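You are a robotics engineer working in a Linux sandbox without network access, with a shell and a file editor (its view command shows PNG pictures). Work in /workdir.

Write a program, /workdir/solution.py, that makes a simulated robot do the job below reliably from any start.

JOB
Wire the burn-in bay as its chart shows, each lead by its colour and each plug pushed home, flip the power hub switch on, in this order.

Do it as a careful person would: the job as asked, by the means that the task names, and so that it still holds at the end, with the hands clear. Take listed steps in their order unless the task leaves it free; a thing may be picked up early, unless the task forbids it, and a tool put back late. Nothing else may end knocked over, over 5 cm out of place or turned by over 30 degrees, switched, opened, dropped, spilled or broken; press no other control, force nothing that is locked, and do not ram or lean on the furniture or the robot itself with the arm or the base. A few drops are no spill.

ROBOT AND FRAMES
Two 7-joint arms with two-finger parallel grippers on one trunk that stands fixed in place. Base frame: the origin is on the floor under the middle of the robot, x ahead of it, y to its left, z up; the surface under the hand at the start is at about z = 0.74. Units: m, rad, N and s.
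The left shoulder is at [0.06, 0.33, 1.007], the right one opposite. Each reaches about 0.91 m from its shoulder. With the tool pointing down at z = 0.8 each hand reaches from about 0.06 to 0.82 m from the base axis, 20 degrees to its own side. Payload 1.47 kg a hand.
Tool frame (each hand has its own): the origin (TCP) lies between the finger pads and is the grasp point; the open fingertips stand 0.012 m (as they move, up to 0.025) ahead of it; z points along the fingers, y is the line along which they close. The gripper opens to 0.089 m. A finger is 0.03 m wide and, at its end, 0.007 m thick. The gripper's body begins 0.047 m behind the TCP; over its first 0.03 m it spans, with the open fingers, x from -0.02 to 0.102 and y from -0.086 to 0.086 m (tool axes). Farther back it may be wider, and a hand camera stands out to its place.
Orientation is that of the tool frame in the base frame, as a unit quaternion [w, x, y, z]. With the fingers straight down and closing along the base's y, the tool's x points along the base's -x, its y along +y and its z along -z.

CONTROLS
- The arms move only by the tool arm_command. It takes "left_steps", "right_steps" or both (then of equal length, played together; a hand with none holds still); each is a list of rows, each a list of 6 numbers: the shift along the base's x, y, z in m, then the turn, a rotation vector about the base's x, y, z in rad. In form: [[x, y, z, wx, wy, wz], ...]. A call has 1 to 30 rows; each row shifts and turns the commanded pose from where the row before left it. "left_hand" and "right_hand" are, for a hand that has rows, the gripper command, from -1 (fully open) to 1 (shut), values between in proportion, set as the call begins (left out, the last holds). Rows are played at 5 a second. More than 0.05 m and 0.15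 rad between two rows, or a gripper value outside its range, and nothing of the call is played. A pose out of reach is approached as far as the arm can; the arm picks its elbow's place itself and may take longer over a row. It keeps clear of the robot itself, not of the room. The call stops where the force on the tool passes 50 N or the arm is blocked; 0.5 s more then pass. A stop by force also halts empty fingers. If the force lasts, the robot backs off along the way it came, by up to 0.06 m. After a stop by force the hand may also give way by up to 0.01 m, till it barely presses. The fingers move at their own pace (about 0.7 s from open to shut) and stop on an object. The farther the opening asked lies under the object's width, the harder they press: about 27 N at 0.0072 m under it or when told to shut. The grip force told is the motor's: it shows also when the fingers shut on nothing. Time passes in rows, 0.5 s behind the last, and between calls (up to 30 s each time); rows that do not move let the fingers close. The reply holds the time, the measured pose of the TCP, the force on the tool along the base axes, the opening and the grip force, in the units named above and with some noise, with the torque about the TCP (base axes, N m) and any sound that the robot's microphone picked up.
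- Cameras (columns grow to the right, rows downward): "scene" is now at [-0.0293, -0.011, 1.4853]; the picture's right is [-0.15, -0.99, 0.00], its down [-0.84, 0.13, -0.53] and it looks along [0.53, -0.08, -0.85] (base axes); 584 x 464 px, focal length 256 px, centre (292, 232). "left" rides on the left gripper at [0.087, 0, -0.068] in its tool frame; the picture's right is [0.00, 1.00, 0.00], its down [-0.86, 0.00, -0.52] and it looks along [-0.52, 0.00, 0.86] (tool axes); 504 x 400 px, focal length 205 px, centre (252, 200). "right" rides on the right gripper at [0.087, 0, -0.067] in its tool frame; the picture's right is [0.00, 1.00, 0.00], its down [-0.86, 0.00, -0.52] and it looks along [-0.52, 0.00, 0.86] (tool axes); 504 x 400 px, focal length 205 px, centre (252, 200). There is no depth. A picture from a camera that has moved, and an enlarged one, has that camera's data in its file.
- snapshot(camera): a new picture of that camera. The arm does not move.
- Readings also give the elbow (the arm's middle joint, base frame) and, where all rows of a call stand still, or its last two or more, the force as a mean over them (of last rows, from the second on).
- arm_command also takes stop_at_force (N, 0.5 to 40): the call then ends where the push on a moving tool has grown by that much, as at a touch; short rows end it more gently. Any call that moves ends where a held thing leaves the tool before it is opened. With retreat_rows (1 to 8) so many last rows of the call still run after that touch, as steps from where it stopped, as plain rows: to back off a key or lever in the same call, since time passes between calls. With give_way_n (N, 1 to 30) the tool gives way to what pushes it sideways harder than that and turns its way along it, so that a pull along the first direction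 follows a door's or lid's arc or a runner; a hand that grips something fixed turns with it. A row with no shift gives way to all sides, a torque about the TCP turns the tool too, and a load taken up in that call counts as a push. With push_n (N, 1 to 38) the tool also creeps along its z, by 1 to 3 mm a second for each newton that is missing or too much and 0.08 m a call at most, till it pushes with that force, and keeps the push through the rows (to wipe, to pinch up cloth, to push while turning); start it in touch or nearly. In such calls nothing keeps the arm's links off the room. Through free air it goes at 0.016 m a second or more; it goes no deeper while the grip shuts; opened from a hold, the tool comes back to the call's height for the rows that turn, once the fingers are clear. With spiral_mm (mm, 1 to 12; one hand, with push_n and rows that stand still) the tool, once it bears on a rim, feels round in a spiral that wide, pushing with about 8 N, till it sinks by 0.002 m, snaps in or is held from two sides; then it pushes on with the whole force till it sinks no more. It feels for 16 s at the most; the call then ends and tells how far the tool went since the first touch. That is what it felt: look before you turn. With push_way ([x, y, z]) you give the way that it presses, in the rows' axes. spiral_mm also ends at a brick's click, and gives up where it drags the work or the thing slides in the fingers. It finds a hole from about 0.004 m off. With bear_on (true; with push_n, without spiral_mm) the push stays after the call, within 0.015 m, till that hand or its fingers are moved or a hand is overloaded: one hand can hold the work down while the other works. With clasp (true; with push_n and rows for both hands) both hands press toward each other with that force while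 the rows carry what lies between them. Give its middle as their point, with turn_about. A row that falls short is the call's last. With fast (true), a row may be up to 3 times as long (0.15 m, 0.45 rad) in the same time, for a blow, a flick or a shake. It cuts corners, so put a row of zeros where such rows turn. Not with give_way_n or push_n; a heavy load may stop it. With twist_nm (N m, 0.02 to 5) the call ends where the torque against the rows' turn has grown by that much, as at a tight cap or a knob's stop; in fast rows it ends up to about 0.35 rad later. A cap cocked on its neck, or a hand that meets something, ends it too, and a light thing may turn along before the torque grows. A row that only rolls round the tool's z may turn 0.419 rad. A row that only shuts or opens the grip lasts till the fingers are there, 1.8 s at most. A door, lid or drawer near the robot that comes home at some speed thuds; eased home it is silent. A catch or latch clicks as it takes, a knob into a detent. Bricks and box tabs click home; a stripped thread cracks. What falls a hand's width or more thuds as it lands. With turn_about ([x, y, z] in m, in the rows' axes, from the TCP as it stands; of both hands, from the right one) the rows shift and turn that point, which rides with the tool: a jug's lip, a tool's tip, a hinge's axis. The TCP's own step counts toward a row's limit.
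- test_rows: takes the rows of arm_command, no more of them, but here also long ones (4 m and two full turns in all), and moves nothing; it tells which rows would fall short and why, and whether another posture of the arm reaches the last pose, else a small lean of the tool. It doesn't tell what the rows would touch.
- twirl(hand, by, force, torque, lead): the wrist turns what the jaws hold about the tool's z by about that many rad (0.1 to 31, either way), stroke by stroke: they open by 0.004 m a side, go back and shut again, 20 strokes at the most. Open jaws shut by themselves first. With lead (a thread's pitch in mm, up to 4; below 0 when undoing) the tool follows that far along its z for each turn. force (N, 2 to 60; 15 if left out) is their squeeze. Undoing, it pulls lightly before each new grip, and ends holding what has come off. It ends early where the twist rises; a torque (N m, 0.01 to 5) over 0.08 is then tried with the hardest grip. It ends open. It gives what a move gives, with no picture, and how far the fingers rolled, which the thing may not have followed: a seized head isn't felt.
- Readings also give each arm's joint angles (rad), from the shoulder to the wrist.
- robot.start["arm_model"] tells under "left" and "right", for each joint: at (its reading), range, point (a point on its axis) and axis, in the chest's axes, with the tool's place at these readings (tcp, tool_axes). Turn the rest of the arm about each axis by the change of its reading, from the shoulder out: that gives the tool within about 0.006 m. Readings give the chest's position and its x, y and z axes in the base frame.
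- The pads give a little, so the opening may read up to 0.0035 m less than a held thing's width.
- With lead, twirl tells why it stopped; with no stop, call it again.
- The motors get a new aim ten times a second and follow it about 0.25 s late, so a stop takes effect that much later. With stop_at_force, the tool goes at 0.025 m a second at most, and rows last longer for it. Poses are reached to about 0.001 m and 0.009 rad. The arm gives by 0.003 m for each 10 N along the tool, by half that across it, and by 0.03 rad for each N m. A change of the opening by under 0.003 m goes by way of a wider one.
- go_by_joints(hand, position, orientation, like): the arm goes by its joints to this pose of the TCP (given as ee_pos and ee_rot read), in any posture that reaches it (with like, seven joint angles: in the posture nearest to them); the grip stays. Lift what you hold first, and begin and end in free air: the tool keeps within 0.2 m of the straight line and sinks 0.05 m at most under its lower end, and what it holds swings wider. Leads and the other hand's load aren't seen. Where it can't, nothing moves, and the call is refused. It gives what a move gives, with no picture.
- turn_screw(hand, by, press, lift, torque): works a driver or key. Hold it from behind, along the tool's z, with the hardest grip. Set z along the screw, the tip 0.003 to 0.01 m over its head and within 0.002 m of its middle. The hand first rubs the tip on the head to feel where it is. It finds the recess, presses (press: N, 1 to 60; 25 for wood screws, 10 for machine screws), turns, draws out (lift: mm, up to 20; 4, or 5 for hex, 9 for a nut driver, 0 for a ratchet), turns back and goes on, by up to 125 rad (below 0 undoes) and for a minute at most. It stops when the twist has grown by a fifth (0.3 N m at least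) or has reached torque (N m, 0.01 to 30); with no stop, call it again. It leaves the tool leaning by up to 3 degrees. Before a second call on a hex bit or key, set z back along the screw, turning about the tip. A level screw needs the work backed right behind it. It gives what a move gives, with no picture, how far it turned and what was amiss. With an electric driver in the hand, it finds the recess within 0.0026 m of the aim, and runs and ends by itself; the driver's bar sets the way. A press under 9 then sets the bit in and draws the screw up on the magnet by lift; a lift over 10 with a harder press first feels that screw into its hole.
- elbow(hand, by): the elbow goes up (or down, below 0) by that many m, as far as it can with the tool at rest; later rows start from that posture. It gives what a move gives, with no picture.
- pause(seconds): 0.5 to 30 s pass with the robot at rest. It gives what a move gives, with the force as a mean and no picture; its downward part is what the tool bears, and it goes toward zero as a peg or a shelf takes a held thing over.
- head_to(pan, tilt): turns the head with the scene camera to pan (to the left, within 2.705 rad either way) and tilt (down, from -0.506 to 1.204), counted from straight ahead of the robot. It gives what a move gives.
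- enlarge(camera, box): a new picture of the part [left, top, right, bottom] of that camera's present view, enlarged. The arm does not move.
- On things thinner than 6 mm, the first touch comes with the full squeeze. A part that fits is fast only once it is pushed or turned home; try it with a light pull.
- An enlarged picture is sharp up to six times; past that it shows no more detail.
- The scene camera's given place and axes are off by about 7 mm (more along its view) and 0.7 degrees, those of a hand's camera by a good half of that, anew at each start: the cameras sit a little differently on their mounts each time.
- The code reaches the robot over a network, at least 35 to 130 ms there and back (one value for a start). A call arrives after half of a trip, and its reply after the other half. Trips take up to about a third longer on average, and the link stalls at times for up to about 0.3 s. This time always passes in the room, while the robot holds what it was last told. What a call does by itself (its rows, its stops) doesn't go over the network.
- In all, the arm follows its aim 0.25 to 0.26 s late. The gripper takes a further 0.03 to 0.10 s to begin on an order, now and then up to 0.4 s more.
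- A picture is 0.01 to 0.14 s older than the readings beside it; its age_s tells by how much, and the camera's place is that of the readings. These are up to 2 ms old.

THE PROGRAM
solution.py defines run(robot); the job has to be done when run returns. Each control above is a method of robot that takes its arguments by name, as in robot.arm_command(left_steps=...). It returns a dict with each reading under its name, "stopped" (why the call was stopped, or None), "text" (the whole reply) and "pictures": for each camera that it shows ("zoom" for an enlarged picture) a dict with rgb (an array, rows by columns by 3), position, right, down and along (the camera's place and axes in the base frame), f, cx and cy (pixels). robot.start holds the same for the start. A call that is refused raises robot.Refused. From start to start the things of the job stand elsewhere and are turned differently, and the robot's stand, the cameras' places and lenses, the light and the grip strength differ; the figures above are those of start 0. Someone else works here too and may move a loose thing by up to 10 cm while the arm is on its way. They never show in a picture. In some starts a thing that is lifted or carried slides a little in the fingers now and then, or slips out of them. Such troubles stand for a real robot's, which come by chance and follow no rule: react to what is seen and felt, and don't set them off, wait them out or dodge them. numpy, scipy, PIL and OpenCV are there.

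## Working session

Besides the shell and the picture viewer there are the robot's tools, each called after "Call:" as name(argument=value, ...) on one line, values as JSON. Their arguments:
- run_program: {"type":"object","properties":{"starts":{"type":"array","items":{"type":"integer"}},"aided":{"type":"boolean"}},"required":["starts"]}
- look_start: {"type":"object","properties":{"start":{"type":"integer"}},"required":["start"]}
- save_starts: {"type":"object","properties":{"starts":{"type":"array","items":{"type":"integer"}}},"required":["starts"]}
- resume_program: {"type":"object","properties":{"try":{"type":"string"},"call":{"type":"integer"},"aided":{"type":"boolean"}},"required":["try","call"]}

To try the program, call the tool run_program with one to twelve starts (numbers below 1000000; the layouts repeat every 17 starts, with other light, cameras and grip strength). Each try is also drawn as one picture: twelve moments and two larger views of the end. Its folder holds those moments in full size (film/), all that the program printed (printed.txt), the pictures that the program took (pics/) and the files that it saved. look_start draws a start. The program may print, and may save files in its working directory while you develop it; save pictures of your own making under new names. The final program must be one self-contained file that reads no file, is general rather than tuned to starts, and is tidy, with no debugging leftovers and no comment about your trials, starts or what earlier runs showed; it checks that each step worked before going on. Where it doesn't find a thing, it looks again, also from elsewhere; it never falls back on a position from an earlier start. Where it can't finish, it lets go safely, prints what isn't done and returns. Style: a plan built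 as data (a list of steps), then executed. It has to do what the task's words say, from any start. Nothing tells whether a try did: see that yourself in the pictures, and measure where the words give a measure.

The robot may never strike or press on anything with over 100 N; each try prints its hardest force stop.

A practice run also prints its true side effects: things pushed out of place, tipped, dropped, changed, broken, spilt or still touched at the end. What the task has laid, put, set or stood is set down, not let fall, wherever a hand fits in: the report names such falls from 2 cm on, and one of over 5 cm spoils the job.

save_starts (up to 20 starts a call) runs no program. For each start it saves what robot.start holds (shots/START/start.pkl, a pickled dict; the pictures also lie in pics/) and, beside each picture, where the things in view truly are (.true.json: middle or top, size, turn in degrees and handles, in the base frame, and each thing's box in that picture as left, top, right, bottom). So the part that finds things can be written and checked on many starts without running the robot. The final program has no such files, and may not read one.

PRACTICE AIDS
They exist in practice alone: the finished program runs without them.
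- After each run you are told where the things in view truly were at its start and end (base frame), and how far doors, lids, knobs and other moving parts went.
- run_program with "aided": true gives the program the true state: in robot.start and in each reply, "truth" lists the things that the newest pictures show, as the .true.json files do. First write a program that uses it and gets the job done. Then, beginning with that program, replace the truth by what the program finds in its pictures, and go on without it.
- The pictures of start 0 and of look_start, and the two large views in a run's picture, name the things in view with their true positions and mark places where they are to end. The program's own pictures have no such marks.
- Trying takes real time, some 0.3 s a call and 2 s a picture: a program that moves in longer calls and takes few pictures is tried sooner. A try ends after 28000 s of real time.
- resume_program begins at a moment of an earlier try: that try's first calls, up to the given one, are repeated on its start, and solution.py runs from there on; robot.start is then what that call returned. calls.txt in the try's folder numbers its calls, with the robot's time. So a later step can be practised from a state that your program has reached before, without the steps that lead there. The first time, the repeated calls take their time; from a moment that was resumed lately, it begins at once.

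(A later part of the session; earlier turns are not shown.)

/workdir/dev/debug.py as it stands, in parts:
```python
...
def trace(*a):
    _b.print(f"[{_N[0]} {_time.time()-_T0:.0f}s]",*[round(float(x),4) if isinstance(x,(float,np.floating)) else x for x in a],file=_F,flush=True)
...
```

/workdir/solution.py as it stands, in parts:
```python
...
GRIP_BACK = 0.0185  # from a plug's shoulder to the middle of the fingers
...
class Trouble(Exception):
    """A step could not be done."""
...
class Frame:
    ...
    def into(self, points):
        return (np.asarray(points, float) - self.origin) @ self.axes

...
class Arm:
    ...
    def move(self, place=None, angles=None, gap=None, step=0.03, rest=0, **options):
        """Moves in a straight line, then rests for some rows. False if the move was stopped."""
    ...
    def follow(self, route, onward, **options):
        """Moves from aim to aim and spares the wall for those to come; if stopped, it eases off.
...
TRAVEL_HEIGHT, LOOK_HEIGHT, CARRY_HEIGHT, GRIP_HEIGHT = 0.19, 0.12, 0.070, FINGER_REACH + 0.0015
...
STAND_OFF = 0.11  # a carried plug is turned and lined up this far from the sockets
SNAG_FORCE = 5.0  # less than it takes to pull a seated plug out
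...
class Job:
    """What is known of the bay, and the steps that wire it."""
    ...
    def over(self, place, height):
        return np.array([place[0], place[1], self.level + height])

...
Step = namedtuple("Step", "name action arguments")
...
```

```bash
cd /workdir; cat dev/src/c_see.py; cat dev/p10.py
```

```text
# ------------------------------------------------------------------------------- the chart

def panel_corners(pixels):
    """The lower left and lower right corner of a filled quadrilateral, and its height."""
    hull = cv2.convexHull(pixels.astype(np.float32))
    corners = cv2.approxPolyDP(hull, 0.04 * cv2.arcLength(hull, True), True)[:, 0]
    if len(corners) != 4:
        return None
    corners = corners[np.argsort(corners[:, 1])]
    left, right = sorted(corners[2:], key=lambda corner: corner[0])
    return left, right, corners[2:].mean(0) - corners[:2].mean(0)


def assign_crossings(crossings):
    """Matches the places where lines leave the drawn devices to the sockets above them.

    Places are in widths of the blue panel from its middle; the drawing is to scale.
    """
    places = np.array([place for place, _ in crossings])
    drawn = np.array([BLUE_BOX["along"] - socket.along for socket in SOCKETS]) / CHART_PANEL_WIDTH
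    fits = []
    for choice in combinations(range(len(SOCKETS)), len(crossings)):
        x, t = np.r_[drawn[list(choice)], -0.5, 0.5], np.r_[places, -0.5, 0.5]
        terms = np.stack([x, np.ones_like(x), x * t], 1)
        fits.append((np.abs(terms @ np.linalg.lstsq(terms, t, rcond=None)[0] - t).max(), choice))
    miss, choice = min(fits)
    wiring = {}
    for index, (_, colour) in zip(choice, crossings):
        wiring.setdefault(colour, []).append(SOCKETS[index])
    if miss < 0.06 and all(a.kind == b.kind for a, b in wiring.values()):
        return tuple((colour, tuple(wiring[colour])) for colour in HUES if colour in wiring)
    return None


def read_chart(picture):
    """Reads (colour, its two sockets) for each lead from the chart's drawing, or None."""
    colours = Colours(picture)
    lines = {colour: colours.lead(colour) for colour in HUES}
    for pixels in blobs(colours.blue(), 600)[:4]:
        panel = panel_corners(pixels)
        if panel is None:
            continue
        left, right, down = panel
        places, votes = np.arange(-2.4, 3.0, 0.004), []
        for below, slope in product((0.08, 0.12, 0.16), (-0.02, 0.0, 0.02)):
            scan = ((left + right) / 2 + np.outer(places, right - left)
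                    + np.outer(below + slope * places, down))
            crossings = []
            for colour, line in lines.items():
                labels, count = ndimage.label(ndimage.map_coordinates(line, scan.T[::-1], order=1) > 0.5)
                runs = [places[labels == i + 1] for i in range(count)]
                crossings += [(run.mean(), colour) for run in runs if 0.02 < np.ptp(run) < 0.15]
            if sorted(colour for _, colour in crossings) == sorted(2 * list(HUES)):
                votes.append(assign_crossings(sorted(crossings)))
        votes = Counter(vote for vote in votes if vote).most_common(1)
        if votes and votes[0][1] >= 3:
            return votes[0][0]
    return None


# ----------------------------------------------------------------------- a plug's outline

def ring(x, half_width, half_height, rounding):
    """Points around a cross-section with rounded corners."""
    angles = np.arange(16) * np.pi / 8 + np.pi / 16
    y = np.sign(np.cos(angles)) * (half_width - rounding) + 1.015 * rounding * np.cos(angles)
    z = np.sign(np.sin(angles)) * (half_height - rounding) + 1.015 * rounding * np.sin(angles)
    return np.stack([np.full(16, x), y, z], 1)


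def plug_parts(shape):
    """The corner points of a plug's body, boot and metal tip, each a convex solid."""
    a, b, c, d = shape.width / 2, shape.height / 2, shape.tip_width / 2, shape.tip_height / 2
    if shape.round:
        body = [ring(x, r, r, r) for x, r in ((0, a - 0.0005), (-0.0005, a), (0.002 - BODY, a),
                                              (-BODY, a - 0.002))]
    else:
        body = [ring(x, a - e, b - e, 0.0012 - e)
                for x, e in ((0, 0.0008), (-0.0008, 0), (0.0008 - BODY, 0), (-BODY, 0.0008))]
    boot = [ring(x, r, r, r) for x, r in ((-BODY, 0.0035), (-BODY - BOOT, 0.0024))]
    tip = [ring(x, c, d, d if shape.round else 0.0002) for x in (0, shape.tip - 0.002)]
    return [np.concatenate(part) for part in (body, boot, tip)]


def outside_by(pixels, corners):
    """How far each pixel lies outside the convex hull of some corners (below 0: inside)."""
    hull = corners[cv2.convexHull(corners.astype(np.float32), returnPoints=False)[:, 0]]
    edges = np.roll(hull, -1, 0) - hull
    normals = edges[:, ::-1] * [1, -1] / (np.linalg.norm(edges, axis=1, keepdims=True) + 1e-9)
    return (pixels @ normals.T - np.sum(hull * normals, 1)).max(1)


def coverage(colours, colour, deep_shade):
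    """How much of each pixel shows a lead's colour, whatever the shading."""
    chroma = colours.chroma * colours.belongs(colour)
    nearby = cv2.dilate(cv2.blur(chroma, (3, 3)), np.ones((5, 5)))
    lit = ramp(chroma / (nearby + 1), 0.2, 0.8) * cv2.dilate(colours.lead(colour), np.ones((3, 3)))
    drift, brightest = (28, DIM_CHROMA) if is_warm(colour) else (50, np.inf)
    shaded = (ramp(colours.hue_distance(HUES[colour]), drift + 7, drift)
              * ramp(colours.saturation, 0.85, 0.93)
              * ramp(colours.chroma, 10, 16) * (colours.chroma <= brightest))
    return np.maximum(lit, shaded * deep_shade)


def fit_plug(picture, colour, shape, guess, spreads, fingers=()):
    """Fits the outline of a plug's body to its colour in a picture, from coarse to fine.

    The spreads (x, y, z, yaw, pitch) tell how far it may be from the guessed frame. Returns
    the frame and the share of the outline that the colour fills. Left out are the fingers'
    boxes, other leads, the boot, and the metal tip, which mirrors the colour.
    """
    distance = picture.frame.into(guess.origin)[2]
    parts, colours, per_metre = plug_parts(shape), Colours(picture, distance), picture.f / distance
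    cover = coverage(colours, colour, deep_shade=bool(fingers))
    spreads, pivot = np.r_[spreads, 0.15], np.array([-GRIP_BACK, 0, 0])
    foreign = np.max([colours.lead(other) for other in HUES if other != colour], 0)
    foreign = foreign * (colours.chroma > DIM_CHROMA)
    usable = 1 - cv2.dilate(cv2.morphologyEx(foreign, cv2.MORPH_OPEN, np.ones((5, 5))), np.ones((3, 3)))
    for corners in fingers:
        picture.blank(usable, corners)
    tip_in_front = guess.into(picture.frame.origin)[0] > 0

    def frame_at(x):
        axes = turn(x[3], x[4])
        return guess @ Frame(x[:3] + pivot - axes @ pivot, axes)

    def outside(x, pixels, part):
        return outside_by(pixels, picture.project(frame_at(x).out(part * [1, 1 + x[5], 1]))) / per_metre

    x = np.zeros(6)
    for softness in (0.002, 0.001, 0.0005, 0.0003):
        blur = max(0.3, 0.4 * softness * per_metre)
        corners = picture.project(frame_at(x).out(parts[0]))
        margin, stride = 4 * softness * per_metre + 3, max(1, int(blur * 1.5))
        low = np.clip(corners.min(0) - margin, 0, picture.size).astype(int)
        high = np.clip(corners.max(0) + margin, 0, picture.size).astype(int)
        pixels = np.mgrid[low[0]:high[0]:stride, low[1]:high[1]:stride].reshape(2, -1).T
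        body, boot, tip = [outside(x, pixels, part) for part in parts]
        pixels = pixels[(body < 3 * softness + 1 / per_metre) & (boot > 0.0003)
                        & ((tip > 0.0003) | ~tip_in_front) & (usable[pixels[:, 1], pixels[:, 0]] > 0.5)]
        if len(pixels) < 30:
            return guess, 0.0
        values = cv2.GaussianBlur(cover, (0, 0), blur)[pixels[:, 1], pixels[:, 0]]

        def misfit(scaled):
            edge = outside(scaled * spreads, pixels, parts[0]) / np.hypot(0.5 * softness, 1 / per_metre)
            return np.r_[(0.5 - 0.5 * np.tanh(edge) - values) * 40 / np.sqrt(len(pixels)), scaled]

        x = least_squares(misfit, x / spreads + 1e-2, diff_step=1e-3, max_nfev=12, ftol=1e-4).x * spreads
    inside = outside(x, pixels, parts[0]) < -softness
    in_view = inside.sum() * stride ** 2 > 0.15 * BODY * shape.width * per_metre ** 2
    stout = (1 + x[5]) * shape.width > 0.8 * shape.height
    return frame_at(x), values[inside].mean() if in_view and stout else 0.0


# ------------------------------------------------------------------- the leads on the bench

def box_corners(x, y, z):
    return np.array(list(product(x, y, z)), float)


def seated_solid(socket):
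    return (-BODY - BOOT, 0.0), (socket.along - 0.011, socket.along + 0.011), (-0.008, 0.008)


@lru_cache(maxsize=None)
def plug_pattern(yaw):
    """Weights, at 1 mm a cell, for a plug seen from above: body filled, tip bare, cable behind."""
    u, v = np.meshgrid(np.arange(-32, 33), np.arange(-32, 33))
    x, y = u * np.cos(yaw) + v * np.sin(yaw), np.abs(v * np.cos(yaw) - u * np.sin(yaw))
    zones = [((np.abs(x) < 13) & (y < 5.5), 1.0), ((x > 17) & (x < 25) & (y < 5), -0.5),
             ((x < -16) & (x > -30) & (y < 1.6), 0.25), ((np.abs(x) < 13) & (y > 10) & (y < 13), -0.15),
             ((x < -18) & (x > -26) & (y > 5) & (y < 8), -0.2)]
    return sum(zone * weight / zone.sum() for zone, weight in zones).astype(np.float32)


class BenchMap:
    """What one picture shows of the leads, as seen from straight above at 1 mm a cell."""

    CELL, MARGIN = 0.001, 0.02

    def __init__(self, picture, bay, seated):
        self.picture, self.bay = picture, bay
        self.level = bay.origin[2] - SOCKET_HEIGHT
        corner = [BENCH_X[0] - self.MARGIN, BENCH_Y[0] - self.MARGIN, 0.005 - SOCKET_HEIGHT]
        self.frame = Frame(bay.out(corner), bay.axes)
        steps = [np.arange(0, high - low + 2 * self.MARGIN, self.CELL) for low, high in (BENCH_X, BENCH_Y)]
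        points = plane_grid(self.frame, [1, 0, 0], [0, 1, 0], *steps)
        colours = Colours(picture, 1.1 * (picture.frame.origin[2] - self.level))
        open_bench = np.ones(picture.rgb.shape[:2], np.float32)
        for solid in DEVICES + [seated_solid(socket) for socket in seated]:
            picture.blank(open_bench, bay.out(box_corners(*solid)))
        bench_value = np.median(colours.value[(colours.saturation < 0.25) & (colours.value > 40)])
        not_wood = open_bench * ramp(cv2.dilate(colours.value, np.ones((3, 3))) / bench_value, 0.5, 0.62)
        picture.blank(not_wood, bay.out(box_corners(*BOARD)))
        self.masks = {colour: picture.sample(points, colours.lead(colour)
                                             * (not_wood if is_warm(colour) else open_bench))
                      for colour in HUES}
        self.any = np.max(list(self.masks.values()), 0)
        solid = ((self.any > 0.8) & (picture.sample(points, colours.saturation) > 0.5)).astype(np.float32)
        disc = cv2.getStructuringElement(cv2.MORPH_ELLIPSE, (9, 9))
        self.bulk = cv2.morphologyEx(solid, cv2.MORPH_OPEN, disc)  # what is thicker than a cable

    def values(self, layer, points):
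        cells = self.frame.into(points)[..., :2] / self.CELL
        return ndimage.map_coordinates(layer, [cells[..., 1], cells[..., 0]], order=1)

    def area(self, layer, frame, xs, ys):
        """The area of a layer within a rectangle of some frame, in square mm."""
        points = plane_grid(frame, [1, 0, 0], [0, 1, 0], np.arange(*xs, self.CELL), np.arange(*ys, self.CELL))
        return float(self.values(layer, points).sum())

    def under_fingers(self, layer, grip, width, opening):
        """The area of a layer on which the fingers would land when taking a thing this wide."""
        inner, outer = max(opening / 2 - 0.001, width / 2 + 0.002), opening / 2 + FINGER_THICKNESS + 0.001
        return sum(self.area(layer, grip, (-FINGER_WIDTH / 2 - 0.002, FINGER_WIDTH / 2 + 0.002), ys)
                   for ys in ((inner, outer), (-outer, -inner)))

    def others(self, colour):
        return np.max([mask for name, mask in self.masks.items() if name != colour], 0)

    def crossing(self, others, colour, shape, plug, length):
        """How far behind its tip these other leads last lie over a plug or this much of its cable."""
        points = np.r_[plug.out(np.outer(np.arange(shape.tip / 2, -BODY - BOOT, -TRACE_STEP), [1, 0, 0])),
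                       self.trace(colour, plug)[:int(length / TRACE_STEP)]]
        points = np.linspace(points[:-1], points[1:], 4, endpoint=False, axis=1).reshape(-1, 3)
        bare = self.values(cv2.dilate(self.masks[colour], np.ones((2, 2))), points) < 0.3
        hits = [np.flatnonzero(bare & (self.values(self.masks[other], points) > 0.7)) for other in others]
        return max([hit[-1] * TRACE_STEP / 4 for hit in hits if len(hit) >= 2], default=0.0)

    def plugs(self, colour, shape):
        """The score and the frame of what may be loose plugs of one colour, the plainest first."""
        mask, covered = self.masks[colour], cv2.dilate(self.others(colour), np.ones((3, 3)))
        mask = np.maximum(mask, cv2.morphologyEx(mask, cv2.MORPH_CLOSE, np.ones((9, 9))) * covered)
        candidates = []
        for cells in blobs(cv2.blur(mask, (11, 11)) > 0.62, 25):
            candidates += self.best_plugs(mask, cells)
        found = []
        for score, cell, yaw in sorted(candidates, key=lambda candidate: -candidate[0]):
            axes = self.frame.axes @ turn(yaw)
            middle = self.frame.out(np.r_[cell * self.CELL, shape.height / 2 - 0.005])
            offsets = [np.abs(other.into(middle)[:2] + [BODY / 2, 0]) for _, other in found]
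            if score > PLUG_SCORE and all(dx > 0.03 or dy > 0.009 for dx, dy in offsets):
                found.append((score, Frame(middle + axes[:, 0] * BODY / 2, axes)))
        return found

    @staticmethod
    def best_plugs(mask, cells):
        """The score, cell and yaw of the best matches of a plug around some cells."""
        low = cells.min(0) - 4
        high = cells.max(0) + 5
        patch = np.pad(mask, 40)[low[1] + 8:high[1] + 72, low[0] + 8:high[0] + 72]
        yaws = np.arange(72) * np.pi / 36
        scores = [cv2.matchTemplate(patch, plug_pattern(yaw), cv2.TM_CCORR) for yaw in yaws]
        best, which = np.max(scores, 0), np.argmax(scores, 0)
        peaks = np.argwhere(best == ndimage.maximum_filter(best, 7))
        return [(best[row, column], low + [column, row], yaws[which[row, column]]) for row, column in peaks]

    def trace(self, colour, plug):
        """Follows a cable from its plug's boot; returns points on it, a step apart."""
        boot, yaw = self.picture.project(plug.out([-BODY - BOOT, 0, 0])), plug.yaw + np.pi
        point = self.picture.on_level(boot, self.frame.origin[2]) - [0, 0, 0.005 - CABLE / 2]
        layer = cv2.GaussianBlur(np.maximum(self.masks[colour], 0.4 * self.any), (0, 0), 1.2)
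        bends, reach = np.linspace(-0.7, 0.7, 29), np.arange(0.003, 0.0131, 0.002)
        points, lost = [], 0
        while len(points) < 200 and lost < 5:
            ways = np.array([heading(yaw + bend) for bend in bends])
            support = self.values(layer, point + ways[:, None] * reach[:, None]).mean(1)
            best = np.argmax(support - 0.25 * bends ** 2)
            yaw, point = yaw + bends[best], point + TRACE_STEP * ways[best]
            lost = 0 if self.values(self.any, point[None])[0] > 0.3 else lost + 1
            points.append(point)
        return np.array(points[:len(points) - lost]).reshape(-1, 3)



_fetch=Job.fetch; DONE=set()
def fetch(self, arm, colour, shape, plug, socket, grip):
    if self.anchors(colour) and colour not in DONE:
        DONE.add(colour)
        held=self.grasp(arm, shape, plug, *grip)
        self.stretch(arm,*self.anchors(colour),socket)
        self.carry(arm, socket, -held.origin[2])
        raise Trouble("PROBE stretched")
    return _fetch(self, arm, colour, shape, plug, socket, grip)
Job.fetch=fetch
PLAN=PLAN[:6]+[Step("s",Job.survey,())]
```

```bash
cd /workdir
cat > dev/p11.py <<'E'

import os
VARS=['high13','high18','late']
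def _variant():
    try:
        for i in range(1000):
            try:
                os.mkdir(f'/workdir/dev/lock/{i}');return VARS[i%len(VARS)]
            except FileExistsError: pass
    except Exception as e:
        trace('nolock',e)
    return VARS[os.urandom(1)[0]%len(VARS)]
V=_variant();trace('VARIANT',V,os.getcwd())
_carry=Job.carry
def carry(self, arm, socket, height):
    if self.seated: return _carry(self,arm,socket,height)
    H={'high13':0.155,'high18':0.205}.get(V,CARRY_HEIGHT)
    lifted, square = self.over(arm.place, H), np.array([self.bay.yaw, 0, 0])
    out = self.bay.out(np.minimum(self.bay.into(lifted), [-STAND_OFF, np.inf, np.inf]))
    ready, home = self.bay.out([[-STAND_OFF, socket.along, height], [-GRIP_BACK, socket.along, height]])
    if V=='late':
        route = [(lifted, arm.angles), (out, arm.angles), (0.3*out + 0.7*ready, 0.75*arm.angles + 0.25*square), (ready, square)]
    else:
        route = [(lifted, arm.angles), (out, arm.angles), (self.over(ready,H), square), (ready, square)]
    onward = [(home, square), (self.over(home, TRAVEL_HEIGHT), square)]
    if not arm.follow(route, onward, step=0.01, stop_at_force=SNAG_FORCE):
        raise Trouble("the plug was held back or lost on the way")
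    arm.move(rest=2)
    return route[:0:-1]
Job.carry=carry
Job.stretch=lambda *a:None
TRIES=2
PLAN=[s for s in PLAN[:6] if 'right camera' not in s.name]+[Step("s",Job.survey,())]
E
mkdir -p dev/lock; rm -rf dev/lock/*; cat dev/src/*.py dev/debug.py dev/p11.py > solution.py; python -m py_compile solution.py
```

```text
(no output)
```

Call:
run_program(starts=[12,29,46,63,80,97,114,131,148,165,182,199], aided=true)

```text
start 12: the program ran to its end; ended at 165 s after 86 calls; force stops 0; side effects: none; picture: runs/035_start12/film.png
truly, at the start (base frame, m): purple usb lead middle [0.532, 0.099, 0.742]; purple plug middle [0.468, 0.027, 0.745], turned 150.0 degrees; purple plug middle [0.503, 0.007, 0.744], turned 150.0 degrees; yellow network lead middle [0.426, 0.037, 0.743]; yellow plug middle [0.449, -0.063, 0.746], turned 177.0 degrees; yellow plug middle [0.489, -0.065, 0.746], turned 177.0 degrees; green network lead middle [0.557, -0.367, 0.742]; green plug middle [0.538, -0.231, 0.746], turned 19.0 degrees; green plug middle [0.576, -0.218, 0.746], turned 19.0 degrees; red power lead middle [0.275, 0.161, 0.742]; red plug middle [0.295, 0.027, 0.746], turned -163.0 degrees; red plug middle [0.333, 0.038, 0.746], turned -163.0 degrees; orange power lead middle [0.378, -0.167, 0.743]; orange plug middle [0.296, -0.085, 0.746], turned 35.0 degrees; orange plug middle [0.329, -0.062, 0.746], turned 35.0 degrees; power hub switch middle [0.647, -0.172, 0.813], slid to 0.0 (shut 0.0, open 0.016)
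truly, at the end (base frame, m): purple usb lead middle [0.489, 0.181, 0.761]; purple plug middle [0.58, 0.151, 0.779], turned -90.0 degrees; purple plug middle [0.58, 0.212, 0.778], turned -90.0 degrees; yellow network lead middle [0.422, 0.034, 0.743]; yellow plug middle [0.449, -0.063, 0.746], turned 177.0 degrees; yellow plug middle [0.488, -0.065, 0.746], turned 177.0 degrees; green network lead middle [0.557, -0.367, 0.742]; green plug middle [0.538, -0.231, 0.746], turned 19.0 degrees; green plug middle [0.576, -0.218, 0.746], turned 19.0 degrees; red power lead middle [0.275, 0.161, 0.742]; red plug middle [0.295, 0.027, 0.746], turned -163.0 degrees; red plug middle [0.333, 0.038, 0.746], turned -163.0 degrees; orange power lead middle [0.378, -0.167, 0.743]; orange plug middle [0.296, -0.085, 0.746], turned 35.0 degrees; orange plug middle [0.329, -0.062, 0.746], turned 35.0 degrees; power hub switch middle [0.647, -0.172, 0.813], slid to 0.0 (shut 0.0, open 0.016)
truly, parts that move: power hub switch slides from 0 (shut) to 16 (open) mm: 0 at the start, 0 to 0 on the way, 0 at the end
The bay is wired and the power hub is on.

start 29: the program ran to its end; ended at 153 s after 86 calls; force stops 0; side effects: none; picture: runs/035_start29/film.png
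truly, at the start (base frame, m): purple usb lead middle [0.532, 0.099, 0.742]; purple plug middle [0.468, 0.027, 0.745], turned 150.0 degrees; purple plug middle [0.503, 0.007, 0.744], turned 150.0 degrees; yellow network lead middle [0.426, 0.037, 0.743]; yellow plug middle [0.449, -0.063, 0.746], turned 177.0 degrees; yellow plug middle [0.489, -0.065, 0.746], turned 177.0 degrees; green network lead middle [0.557, -0.367, 0.742]; green plug middle [0.538, -0.231, 0.746], turned 19.0 degrees; green plug middle [0.576, -0.218, 0.746], turned 19.0 degrees; red power lead middle [0.275, 0.161, 0.742]; red plug middle [0.295, 0.027, 0.746], turned -163.0 degrees; red plug middle [0.333, 0.038, 0.746], turned -163.0 degrees; orange power lead middle [0.378, -0.167, 0.743]; orange plug middle [0.296, -0.085, 0.746], turned 35.0 degrees; orange plug middle [0.329, -0.062, 0.746], turned 35.0 degrees; power hub switch middle [0.647, -0.172, 0.813], slid to 0.0 (shut 0.0, open 0.016)
truly, at the end (base frame, m): purple usb lead middle [0.501, 0.21, 0.761]; purple plug middle [0.58, 0.151, 0.779], turned -90.0 degrees; purple plug middle [0.58, 0.212, 0.779], turned -90.0 degrees; yellow network lead middle [0.426, 0.037, 0.743]; yellow plug middle [0.449, -0.063, 0.746], turned 177.0 degrees; yellow plug middle [0.489, -0.065, 0.746], turned 177.0 degrees; green network lead middle [0.557, -0.367, 0.742]; green plug middle [0.538, -0.231, 0.746], turned 19.0 degrees; green plug middle [0.576, -0.218, 0.746], turned 19.0 degrees; red power lead middle [0.275, 0.161, 0.742]; red plug middle [0.295, 0.027, 0.746], turned -163.0 degrees; red plug middle [0.333, 0.038, 0.746], turned -163.0 degrees; orange power lead middle [0.378, -0.167, 0.743]; orange plug middle [0.296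, -0.085, 0.746], turned 35.0 degrees; orange plug middle [0.329, -0.062, 0.746], turned 35.0 degrees; power hub switch middle [0.647, -0.172, 0.813], slid to 0.0 (shut 0.0, open 0.016)
truly, parts that move: power hub switch slides from 0 (shut) to 16 (open) mm: 0 at the start, 0 to 0 on the way, 0 at the end
The bay is wired and the power hub is on.

start 46: the program ran to its end; ended at 174 s after 86 calls; force stops 0; side effects: none; picture: runs/035_start46/film.png
truly, at the start (base frame, m): purple usb lead middle [0.532, 0.099, 0.742]; purple plug middle [0.468, 0.027, 0.745], turned 150.0 degrees; purple plug middle [0.503, 0.007, 0.744], turned 150.0 degrees; yellow network lead middle [0.426, 0.037, 0.743]; yellow plug middle [0.449, -0.063, 0.746], turned 177.0 degrees; yellow plug middle [0.489, -0.065, 0.746], turned 177.0 degrees; green network lead middle [0.557, -0.367, 0.742]; green plug middle [0.538, -0.231, 0.746], turned 19.0 degrees; green plug middle [0.576, -0.218, 0.746], turned 19.0 degrees; red power lead middle [0.275, 0.161, 0.742]; red plug middle [0.295, 0.027, 0.746], turned -163.0 degrees; red plug middle [0.333, 0.038, 0.746], turned -163.0 degrees; orange power lead middle [0.378, -0.167, 0.743]; orange plug middle [0.296, -0.085, 0.746], turned 35.0 degrees; orange plug middle [0.329, -0.062, 0.746], turned 35.0 degrees; power hub switch middle [0.647, -0.172, 0.813], slid to 0.0 (shut 0.0, open 0.016)
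truly, at the end (base frame, m): purple usb lead middle [0.489, 0.181, 0.761]; purple plug middle [0.58, 0.151, 0.779], turned -90.0 degrees; purple plug middle [0.581, 0.212, 0.778], turned -90.0 degrees; yellow network lead middle [0.426, 0.037, 0.743]; yellow plug middle [0.449, -0.063, 0.746], turned 177.0 degrees; yellow plug middle [0.488, -0.065, 0.746], turned 177.0 degrees; green network lead middle [0.557, -0.367, 0.742]; green plug middle [0.538, -0.231, 0.746], turned 19.0 degrees; green plug middle [0.576, -0.218, 0.746], turned 19.0 degrees; red power lead middle [0.275, 0.161, 0.742]; red plug middle [0.295, 0.027, 0.746], turned -163.0 degrees; red plug middle [0.333, 0.038, 0.746], turned -163.0 degrees; orange power lead middle [0.378, -0.167, 0.743]; orange plug middle [0.296, -0.085, 0.746], turned 35.0 degrees; orange plug middle [0.329, -0.062, 0.746], turned 35.0 degrees; power hub switch middle [0.647, -0.172, 0.813], slid to 0.0 (shut 0.0, open 0.016)
truly, parts that move: power hub switch slides from 0 (shut) to 16 (open) mm: 0 at the start, 0 to 0 on the way, 0 at the end
The bay is wired and the power hub is on.

start 63: the program ran to its end; ended at 181 s after 89 calls; force stops 0; side effects: none; picture: runs/035_start63/film.png
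truly, at the start (base frame, m): purple usb lead middle [0.532, 0.099, 0.742]; purple plug middle [0.468, 0.027, 0.745], turned 150.0 degrees; purple plug middle [0.503, 0.007, 0.744], turned 150.0 degrees; yellow network lead middle [0.426, 0.037, 0.743]; yellow plug middle [0.449, -0.063, 0.746], turned 177.0 degrees; yellow plug middle [0.489, -0.065, 0.746], turned 177.0 degrees; green network lead middle [0.557, -0.367, 0.742]; green plug middle [0.538, -0.231, 0.746], turned 19.0 degrees; green plug middle [0.576, -0.218, 0.746], turned 19.0 degrees; red power lead middle [0.275, 0.161, 0.742]; red plug middle [0.295, 0.027, 0.746], turned -163.0 degrees; red plug middle [0.333, 0.038, 0.746], turned -163.0 degrees; orange power lead middle [0.378, -0.167, 0.743]; orange plug middle [0.296, -0.085, 0.746], turned 35.0 degrees; orange plug middle [0.329, -0.062, 0.746], turned 35.0 degrees; power hub switch middle [0.647, -0.172, 0.813], slid to 0.0 (shut 0.0, open 0.016)
truly, at the end (base frame, m): purple usb lead middle [0.489, 0.181, 0.761]; purple plug middle [0.58, 0.151, 0.779], turned -90.0 degrees; purple plug middle [0.581, 0.212, 0.778], turned -90.0 degrees; yellow network lead middle [0.426, 0.037, 0.743]; yellow plug middle [0.449, -0.063, 0.746], turned 177.0 degrees; yellow plug middle [0.489, -0.065, 0.746], turned 177.0 degrees; green network lead middle [0.557, -0.367, 0.742]; green plug middle [0.538, -0.231, 0.746], turned 19.0 degrees; green plug middle [0.576, -0.218, 0.746], turned 19.0 degrees; red power lead middle [0.275, 0.161, 0.742]; red plug middle [0.295, 0.027, 0.746], turned -163.0 degrees; red plug middle [0.333, 0.038, 0.746], turned -163.0 degrees; orange power lead middle [0.378, -0.167, 0.743]; orange plug middle [0.296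, -0.085, 0.746], turned 35.0 degrees; orange plug middle [0.329, -0.062, 0.746], turned 35.0 degrees; power hub switch middle [0.647, -0.172, 0.813], slid to 0.0 (shut 0.0, open 0.016)
truly, parts that move: power hub switch slides from 0 (shut) to 16 (open) mm: 0 at the start, 0 to 0 on the way, 0 at the end
The bay is wired and the power hub is on.

start 80: the program ran to its end; ended at 158 s after 86 calls; force stops 0; side effects: none; picture: runs/035_start80/film.png
truly, at the start (base frame, m): purple usb lead middle [0.532, 0.099, 0.742]; purple plug middle [0.468, 0.027, 0.745], turned 150.0 degrees; purple plug middle [0.503, 0.007, 0.744], turned 150.0 degrees; yellow network lead middle [0.426, 0.037, 0.743]; yellow plug middle [0.449, -0.063, 0.746], turned 177.0 degrees; yellow plug middle [0.489, -0.065, 0.746], turned 177.0 degrees; green network lead middle [0.557, -0.367, 0.742]; green plug middle [0.538, -0.231, 0.746], turned 19.0 degrees; green plug middle [0.576, -0.218, 0.746], turned 19.0 degrees; red power lead middle [0.275, 0.161, 0.742]; red plug middle [0.295, 0.027, 0.746], turned -163.0 degrees; red plug middle [0.333, 0.038, 0.746], turned -163.0 degrees; orange power lead middle [0.378, -0.167, 0.743]; orange plug middle [0.296, -0.085, 0.746], turned 35.0 degrees; orange plug middle [0.329, -0.062, 0.746], turned 35.0 degrees; power hub switch middle [0.647, -0.172, 0.813], slid to 0.0 (shut 0.0, open 0.016)
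truly, at the end (base frame, m): purple usb lead middle [0.501, 0.21, 0.76]; purple plug middle [0.58, 0.151, 0.779], turned -90.0 degrees; purple plug middle [0.58, 0.212, 0.778], turned -90.0 degrees; yellow network lead middle [0.426, 0.037, 0.743]; yellow plug middle [0.449, -0.063, 0.746], turned 177.0 degrees; yellow plug middle [0.489, -0.065, 0.746], turned 177.0 degrees; green network lead middle [0.557, -0.367, 0.742]; green plug middle [0.538, -0.231, 0.746], turned 19.0 degrees; green plug middle [0.576, -0.218, 0.746], turned 19.0 degrees; red power lead middle [0.275, 0.161, 0.742]; red plug middle [0.295, 0.027, 0.746], turned -163.0 degrees; red plug middle [0.333, 0.038, 0.746], turned -163.0 degrees; orange power lead middle [0.378, -0.167, 0.743]; orange plug middle [0.296, -0.085, 0.746], turned 35.0 degrees; orange plug middle [0.329, -0.062, 0.746], turned 35.0 degrees; power hub switch middle [0.647, -0.172, 0.813], slid to 0.0 (shut 0.0, open 0.016)
truly, parts that move: power hub switch slides from 0 (shut) to 16 (open) mm: 0 at the start, 0 to 0 on the way, 0 at the end
The bay is wired and the power hub is on.

start 97: the program ran to its end; ended at 169 s after 86 calls; force stops 0; side effects: none; picture: runs/035_start97/film.png
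truly, at the start (base frame, m): purple usb lead middle [0.532, 0.099, 0.742]; purple plug middle [0.468, 0.027, 0.745], turned 151.0 degrees; purple plug middle [0.503, 0.008, 0.744], turned 150.0 degrees; yellow network lead middle [0.426, 0.037, 0.743]; yellow plug middle [0.449, -0.063, 0.746], turned 177.0 degrees; yellow plug middle [0.489, -0.065, 0.746], turned 177.0 degrees; green network lead middle [0.558, -0.367, 0.742]; green plug middle [0.538, -0.231, 0.746], turned 19.0 degrees; green plug middle [0.576, -0.218, 0.746], turned 19.0 degrees; red power lead middle [0.275, 0.161, 0.742]; red plug middle [0.295, 0.027, 0.746], turned -163.0 degrees; red plug middle [0.333, 0.038, 0.746], turned -163.0 degrees; orange power lead middle [0.378, -0.167, 0.743]; orange plug middle [0.296, -0.085, 0.746], turned 35.0 degrees; orange plug middle [0.329, -0.062, 0.746], turned 35.0 degrees; power hub switch middle [0.647, -0.172, 0.813], slid to 0.0 (shut 0.0, open 0.016)
truly, at the end (base frame, m): purple usb lead middle [0.489, 0.181, 0.762]; purple plug middle [0.58, 0.151, 0.779], turned -90.0 degrees; purple plug middle [0.58, 0.212, 0.778], turned -90.0 degrees; yellow network lead middle [0.424, 0.036, 0.743]; yellow plug middle [0.449, -0.063, 0.746], turned 177.0 degrees; yellow plug middle [0.488, -0.065, 0.746], turned 177.0 degrees; green network lead middle [0.558, -0.367, 0.742]; green plug middle [0.538, -0.231, 0.746], turned 19.0 degrees; green plug middle [0.576, -0.218, 0.746], turned 19.0 degrees; red power lead middle [0.275, 0.161, 0.742]; red plug middle [0.295, 0.027, 0.746], turned -163.0 degrees; red plug middle [0.333, 0.038, 0.746], turned -163.0 degrees; orange power lead middle [0.378, -0.167, 0.743]; orange plug middle [0.296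, -0.085, 0.746], turned 35.0 degrees; orange plug middle [0.329, -0.062, 0.746], turned 35.0 degrees; power hub switch middle [0.647, -0.172, 0.813], slid to 0.0 (shut 0.0, open 0.016)
truly, parts that move: power hub switch slides from 0 (shut) to 16 (open) mm: 0 at the start, 0 to 0 on the way, 0 at the end
The bay is wired and the power hub is on.

start 114: the program ran to its end; ended at 155 s after 86 calls; force stops 0; side effects: none; picture: runs/035_start114/film.png
truly, at the start (base frame, m): purple usb lead middle [0.532, 0.099, 0.742]; purple plug middle [0.468, 0.027, 0.745], turned 150.0 degrees; purple plug middle [0.503, 0.007, 0.744], turned 150.0 degrees; yellow network lead middle [0.426, 0.037, 0.743]; yellow plug middle [0.449, -0.063, 0.746], turned 177.0 degrees; yellow plug middle [0.489, -0.065, 0.746], turned 177.0 degrees; green network lead middle [0.557, -0.367, 0.742]; green plug middle [0.538, -0.231, 0.746], turned 19.0 degrees; green plug middle [0.576, -0.218, 0.746], turned 19.0 degrees; red power lead middle [0.275, 0.161, 0.742]; red plug middle [0.295, 0.027, 0.746], turned -163.0 degrees; red plug middle [0.333, 0.038, 0.746], turned -163.0 degrees; orange power lead middle [0.378, -0.167, 0.743]; orange plug middle [0.296, -0.085, 0.746], turned 35.0 degrees; orange plug middle [0.329, -0.062, 0.746], turned 35.0 degrees; power hub switch middle [0.647, -0.172, 0.813], slid to 0.0 (shut 0.0, open 0.016)
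truly, at the end (base frame, m): purple usb lead middle [0.502, 0.211, 0.761]; purple plug middle [0.58, 0.151, 0.779], turned -90.0 degrees; purple plug middle [0.58, 0.212, 0.779], turned -90.0 degrees; yellow network lead middle [0.426, 0.037, 0.743]; yellow plug middle [0.449, -0.063, 0.746], turned 177.0 degrees; yellow plug middle [0.489, -0.065, 0.746], turned 177.0 degrees; green network lead middle [0.557, -0.367, 0.742]; green plug middle [0.538, -0.231, 0.746], turned 19.0 degrees; green plug middle [0.576, -0.218, 0.746], turned 19.0 degrees; red power lead middle [0.275, 0.161, 0.742]; red plug middle [0.295, 0.027, 0.746], turned -163.0 degrees; red plug middle [0.333, 0.038, 0.746], turned -163.0 degrees; orange power lead middle [0.378, -0.167, 0.743]; orange plug middle [0.296, -0.085, 0.746], turned 35.0 degrees; orange plug middle [0.329, -0.062, 0.746], turned 35.0 degrees; power hub switch middle [0.647, -0.172, 0.813], slid to 0.0 (shut 0.0, open 0.016)
truly, parts that move: power hub switch slides from 0 (shut) to 16 (open) mm: 0 at the start, 0 to 0 on the way, 0 at the end
The bay is wired and the power hub is on.

start 131: the program ran to its end; ended at 164 s after 86 calls; force stops 0; side effects: none; picture: runs/035_start131/film.png
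truly, at the start (base frame, m): purple usb lead middle [0.532, 0.099, 0.742]; purple plug middle [0.468, 0.027, 0.745], turned 151.0 degrees; purple plug middle [0.503, 0.008, 0.744], turned 150.0 degrees; yellow network lead middle [0.426, 0.037, 0.743]; yellow plug middle [0.449, -0.063, 0.746], turned 177.0 degrees; yellow plug middle [0.489, -0.065, 0.746], turned 177.0 degrees; green network lead middle [0.558, -0.367, 0.742]; green plug middle [0.538, -0.231, 0.746], turned 19.0 degrees; green plug middle [0.576, -0.218, 0.746], turned 19.0 degrees; red power lead middle [0.275, 0.161, 0.742]; red plug middle [0.295, 0.027, 0.746], turned -163.0 degrees; red plug middle [0.333, 0.038, 0.746], turned -163.0 degrees; orange power lead middle [0.378, -0.167, 0.743]; orange plug middle [0.296, -0.085, 0.746], turned 35.0 degrees; orange plug middle [0.329, -0.062, 0.746], turned 35.0 degrees; power hub switch middle [0.647, -0.172, 0.813], slid to 0.0 (shut 0.0, open 0.016)
truly, at the end (base frame, m): purple usb lead middle [0.489, 0.182, 0.76]; purple plug middle [0.581, 0.151, 0.778], turned -90.0 degrees; purple plug middle [0.58, 0.212, 0.779], turned -90.0 degrees; yellow network lead middle [0.426, 0.037, 0.743]; yellow plug middle [0.449, -0.063, 0.746], turned 177.0 degrees; yellow plug middle [0.489, -0.065, 0.746], turned 177.0 degrees; green network lead middle [0.558, -0.367, 0.742]; green plug middle [0.538, -0.231, 0.746], turned 19.0 degrees; green plug middle [0.576, -0.218, 0.746], turned 19.0 degrees; red power lead middle [0.275, 0.161, 0.742]; red plug middle [0.295, 0.027, 0.746], turned -163.0 degrees; red plug middle [0.333, 0.038, 0.746], turned -163.0 degrees; orange power lead middle [0.378, -0.167, 0.743]; orange plug middle [0.296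, -0.085, 0.746], turned 35.0 degrees; orange plug middle [0.329, -0.062, 0.746], turned 35.0 degrees; power hub switch middle [0.647, -0.172, 0.813], slid to 0.0 (shut 0.0, open 0.016)
truly, parts that move: power hub switch slides from 0 (shut) to 16 (open) mm: 0 at the start, 0 to 0 on the way, 0 at the end
The bay is wired and the power hub is on.

start 148: the program ran to its end; ended at 176 s after 86 calls; force stops 0; side effects: none; picture: runs/035_start148/film.png
truly, at the start (base frame, m): purple usb lead middle [0.532, 0.099, 0.742]; purple plug middle [0.468, 0.027, 0.745], turned 150.0 degrees; purple plug middle [0.503, 0.007, 0.744], turned 150.0 degrees; yellow network lead middle [0.426, 0.037, 0.743]; yellow plug middle [0.449, -0.063, 0.746], turned 177.0 degrees; yellow plug middle [0.489, -0.065, 0.746], turned 177.0 degrees; green network lead middle [0.557, -0.367, 0.742]; green plug middle [0.538, -0.231, 0.746], turned 19.0 degrees; green plug middle [0.576, -0.218, 0.746], turned 19.0 degrees; red power lead middle [0.275, 0.161, 0.742]; red plug middle [0.295, 0.027, 0.746], turned -163.0 degrees; red plug middle [0.333, 0.038, 0.746], turned -163.0 degrees; orange power lead middle [0.378, -0.167, 0.743]; orange plug middle [0.296, -0.085, 0.746], turned 35.0 degrees; orange plug middle [0.329, -0.062, 0.746], turned 35.0 degrees; power hub switch middle [0.647, -0.172, 0.813], slid to 0.0 (shut 0.0, open 0.016)
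truly, at the end (base frame, m): purple usb lead middle [0.489, 0.182, 0.761]; purple plug middle [0.581, 0.151, 0.778], turned -90.0 degrees; purple plug middle [0.58, 0.212, 0.779], turned -90.0 degrees; yellow network lead middle [0.426, 0.037, 0.743]; yellow plug middle [0.449, -0.063, 0.746], turned 177.0 degrees; yellow plug middle [0.489, -0.065, 0.746], turned 177.0 degrees; green network lead middle [0.557, -0.367, 0.742]; green plug middle [0.538, -0.231, 0.746], turned 19.0 degrees; green plug middle [0.576, -0.218, 0.746], turned 19.0 degrees; red power lead middle [0.275, 0.161, 0.742]; red plug middle [0.295, 0.027, 0.746], turned -163.0 degrees; red plug middle [0.333, 0.038, 0.746], turned -163.0 degrees; orange power lead middle [0.378, -0.167, 0.743]; orange plug middle [0.296, -0.085, 0.746], turned 35.0 degrees; orange plug middle [0.329, -0.062, 0.746], turned 35.0 degrees; power hub switch middle [0.647, -0.172, 0.813], slid to 0.0 (shut 0.0, open 0.016)
truly, parts that move: power hub switch slides from 0 (shut) to 16 (open) mm: 0 at the start, 0 to 0 on the way, 0 at the end
The bay is wired and the power hub is on.

start 165: the program ran to its end; ended at 212 s after 105 calls; force stops 0; side effects: none; picture: runs/035_start165/film.png
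truly, at the start (base frame, m): purple usb lead middle [0.532, 0.099, 0.742]; purple plug middle [0.468, 0.027, 0.745], turned 150.0 degrees; purple plug middle [0.503, 0.007, 0.744], turned 150.0 degrees; yellow network lead middle [0.426, 0.037, 0.743]; yellow plug middle [0.449, -0.063, 0.746], turned 177.0 degrees; yellow plug middle [0.489, -0.065, 0.746], turned 177.0 degrees; green network lead middle [0.557, -0.367, 0.742]; green plug middle [0.538, -0.231, 0.746], turned 19.0 degrees; green plug middle [0.576, -0.218, 0.746], turned 19.0 degrees; red power lead middle [0.275, 0.161, 0.742]; red plug middle [0.295, 0.027, 0.746], turned -163.0 degrees; red plug middle [0.333, 0.038, 0.746], turned -163.0 degrees; orange power lead middle [0.378, -0.167, 0.743]; orange plug middle [0.296, -0.085, 0.746], turned 35.0 degrees; orange plug middle [0.329, -0.062, 0.746], turned 35.0 degrees; power hub switch middle [0.647, -0.172, 0.813], slid to 0.0 (shut 0.0, open 0.016)
truly, at the end (base frame, m): purple usb lead middle [0.455, 0.203, 0.752]; purple plug middle [0.436, 0.082, 0.744], turned -171.0 degrees; purple plug middle [0.58, 0.212, 0.778], turned -90.0 degrees; yellow network lead middle [0.531, 0.065, 0.743]; yellow plug middle [0.474, -0.041, 0.746], turned 135.0 degrees; yellow plug middle [0.556, -0.04, 0.746], turned 148.0 degrees; green network lead middle [0.557, -0.367, 0.742]; green plug middle [0.538, -0.231, 0.746], turned 19.0 degrees; green plug middle [0.576, -0.218, 0.746], turned 19.0 degrees; red power lead middle [0.275, 0.161, 0.742]; red plug middle [0.295, 0.027, 0.746], turned -163.0 degrees; red plug middle [0.333, 0.038, 0.746], turned -163.0 degrees; orange power lead middle [0.378, -0.167, 0.743]; orange plug middle [0.296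, -0.085, 0.746], turned 35.0 degrees; orange plug middle [0.329, -0.062, 0.746], turned 35.0 degrees; power hub switch middle [0.647, -0.172, 0.813], slid to 0.0 (shut 0.0, open 0.016)
truly, parts that move: power hub switch slides from 0 (shut) to 16 (open) mm: 0 at the start, 0 to 0 on the way, 0 at the end
The bay is wired and the power hub is on.

start 182: the program ran to its end; ended at 176 s after 86 calls; force stops 0; side effects: none; picture: runs/035_start182/film.png
truly, at the start (base frame, m): purple usb lead middle [0.532, 0.099, 0.742]; purple plug middle [0.468, 0.027, 0.745], turned 150.0 degrees; purple plug middle [0.503, 0.007, 0.744], turned 150.0 degrees; yellow network lead middle [0.426, 0.037, 0.743]; yellow plug middle [0.449, -0.063, 0.746], turned 177.0 degrees; yellow plug middle [0.489, -0.065, 0.746], turned 177.0 degrees; green network lead middle [0.557, -0.367, 0.742]; green plug middle [0.538, -0.231, 0.746], turned 19.0 degrees; green plug middle [0.576, -0.218, 0.746], turned 19.0 degrees; red power lead middle [0.275, 0.161, 0.742]; red plug middle [0.295, 0.027, 0.746], turned -163.0 degrees; red plug middle [0.333, 0.038, 0.746], turned -163.0 degrees; orange power lead middle [0.378, -0.167, 0.743]; orange plug middle [0.296, -0.085, 0.746], turned 35.0 degrees; orange plug middle [0.329, -0.062, 0.746], turned 35.0 degrees; power hub switch middle [0.647, -0.172, 0.813], slid to 0.0 (shut 0.0, open 0.016)
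truly, at the end (base frame, m): purple usb lead middle [0.489, 0.181, 0.761]; purple plug middle [0.58, 0.151, 0.778], turned -90.0 degrees; purple plug middle [0.58, 0.212, 0.778], turned -90.0 degrees; yellow network lead middle [0.423, 0.035, 0.743]; yellow plug middle [0.449, -0.063, 0.746], turned 177.0 degrees; yellow plug middle [0.489, -0.065, 0.746], turned 177.0 degrees; green network lead middle [0.557, -0.367, 0.742]; green plug middle [0.538, -0.231, 0.746], turned 19.0 degrees; green plug middle [0.576, -0.218, 0.746], turned 19.0 degrees; red power lead middle [0.275, 0.161, 0.742]; red plug middle [0.295, 0.027, 0.746], turned -163.0 degrees; red plug middle [0.333, 0.038, 0.746], turned -163.0 degrees; orange power lead middle [0.378, -0.167, 0.743]; orange plug middle [0.296, -0.085, 0.746], turned 35.0 degrees; orange plug middle [0.329, -0.062, 0.746], turned 35.0 degrees; power hub switch middle [0.647, -0.172, 0.813], slid to 0.0 (shut 0.0, open 0.016)
truly, parts that move: power hub switch slides from 0 (shut) to 16 (open) mm: 0 at the start, 0 to 0 on the way, 0 at the end
The bay is wired and the power hub is on.

start 199: the program ran to its end; ended at 160 s after 86 calls; force stops 0; side effects: none; picture: runs/035_start199/film.png
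truly, at the start (base frame, m): purple usb lead middle [0.532, 0.099, 0.742]; purple plug middle [0.468, 0.027, 0.745], turned 151.0 degrees; purple plug middle [0.503, 0.008, 0.744], turned 150.0 degrees; yellow network lead middle [0.426, 0.037, 0.743]; yellow plug middle [0.449, -0.063, 0.746], turned 177.0 degrees; yellow plug middle [0.489, -0.065, 0.746], turned 177.0 degrees; green network lead middle [0.558, -0.367, 0.742]; green plug middle [0.538, -0.231, 0.746], turned 19.0 degrees; green plug middle [0.576, -0.218, 0.746], turned 19.0 degrees; red power lead middle [0.275, 0.161, 0.742]; red plug middle [0.295, 0.027, 0.746], turned -163.0 degrees; red plug middle [0.333, 0.038, 0.746], turned -163.0 degrees; orange power lead middle [0.378, -0.167, 0.743]; orange plug middle [0.296, -0.085, 0.746], turned 35.0 degrees; orange plug middle [0.329, -0.062, 0.746], turned 35.0 degrees; power hub switch middle [0.647, -0.172, 0.813], slid to 0.0 (shut 0.0, open 0.016)
truly, at the end (base frame, m): purple usb lead middle [0.503, 0.212, 0.76]; purple plug middle [0.58, 0.151, 0.779], turned -90.0 degrees; purple plug middle [0.58, 0.212, 0.778], turned -90.0 degrees; yellow network lead middle [0.426, 0.037, 0.743]; yellow plug middle [0.449, -0.063, 0.746], turned 177.0 degrees; yellow plug middle [0.489, -0.065, 0.746], turned 177.0 degrees; green network lead middle [0.558, -0.367, 0.742]; green plug middle [0.538, -0.231, 0.746], turned 19.0 degrees; green plug middle [0.576, -0.218, 0.746], turned 19.0 degrees; red power lead middle [0.275, 0.161, 0.742]; red plug middle [0.295, 0.027, 0.746], turned -163.0 degrees; red plug middle [0.333, 0.038, 0.746], turned -163.0 degrees; orange power lead middle [0.378, -0.167, 0.743]; orange plug middle [0.296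, -0.085, 0.746], turned 35.0 degrees; orange plug middle [0.329, -0.062, 0.746], turned 35.0 degrees; power hub switch middle [0.647, -0.172, 0.813], slid to 0.0 (shut 0.0, open 0.016)
truly, parts that move: power hub switch slides from 0 (shut) to 16 (open) mm: 0 at the start, 0 to 0 on the way, 0 at the end
The bay is wired and the power hub is on.
```

```bash
cd /workdir; for d in runs/035_*; do echo "$d $(grep -h 'VARIANT\|nolock' $d/trace.txt | cut -c1-90 | tr '\n' ' ')"; grep '\] purple\|PRINT pur\|tow\|grasped' $d/trace.txt | tail -n +3 | cut -c1-110; done
```

```text
runs/035_start114 [0 0s] VARIANT late /workdir/runs/035_start114 
[60 117s] purple 5 [-0.082  0.301 -0.033] -74.9287 black computer USB left 0
[67 126s] grasped 0.0159 [ 18.685   0.    -22.384]
runs/035_start12 [0 0s] VARIANT high13 /workdir/runs/035_start12 
[60 126s] purple 1 [-0.12   0.199 -0.034] -74.9716 black computer USB left 0
[67 134s] grasped 0.016 [ 19.357  -0.    -22.938]
runs/035_start131 [0 0s] VARIANT high18 /workdir/runs/035_start131 
[60 119s] purple 1 [-0.132  0.194 -0.034] -115.2198 black computer USB left 0
[67 129s] grasped 0.0158 [ 18.585  -0.    -22.74 ]
runs/035_start148 [0 0s] VARIANT high18 /workdir/runs/035_start148 
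[60 133s] purple 1 [-0.132  0.195 -0.034] -115.1216 black computer USB left 0
[67 143s] grasped 0.0159 [ 18.255  -0.    -23.329]
runs/035_start165 [0 0s] VARIANT high13 /workdir/runs/035_start165 
[72 127s] purple 1 [-0.159  0.253 -0.033] -75.0239 black computer USB left 0
[79 140s] grasped 0.0175 [ 18.305  -0.    -22.562]
[104 231s] PRINT purple lead: the plug did not snap in
[104 231s] PRINT purple lead: black computer USB is still empty
runs/035_start182 [0 0s] VARIANT high18 /workdir/runs/035_start182 
[60 129s] purple 1 [-0.12   0.195 -0.034] -74.9807 black computer USB left 0
[67 138s] grasped 0.016 [ 19.057   0.    -22.897]
runs/035_start199 [0 0s] VARIANT late /workdir/runs/035_start199 
[60 112s] purple 5 [-0.084  0.3   -0.033] -80.1738 black computer USB left 0
[67 121s] grasped 0.0161 [ 18.444  -0.    -22.59 ]
runs/035_start29 [0 0s] VARIANT late /workdir/runs/035_start29 
[60 112s] purple 5 [-0.077  0.3   -0.033] -74.8285 black computer USB left 0
[67 121s] grasped 0.016 [ 19.67   -0.    -23.587]
runs/035_start46 [0 0s] VARIANT high18 /workdir/runs/035_start46 
[60 126s] purple 1 [-0.132  0.194 -0.033] -114.8611 black computer USB left 0
[67 134s] grasped 0.0163 [ 18.314  -0.    -23.441]
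runs/035_start63 [0 0s] VARIANT high13 /workdir/runs/035_start63 
[63 137s] purple 1 [-0.131  0.195 -0.033] -114.955 black computer USB left 0
[70 147s] grasped 0.0162 [ 19.264  -0.    -23.071]
runs/035_start80 [0 0s] VARIANT late /workdir/runs/035_start80 
[60 106s] purple 5 [-0.078  0.3   -0.033] -74.6943 black computer USB left 0
[67 115s] grasped 0.0158 [ 18.789   0.    -22.503]
runs/035_start97 [0 0s] VARIANT high13 /workdir/runs/035_start97 
[60 126s] purple 1 [-0.12   0.196 -0.034] -75.0231 black computer USB left 0
[67 135s] grasped 0.016 [ 18.644   0.    -23.027]
```

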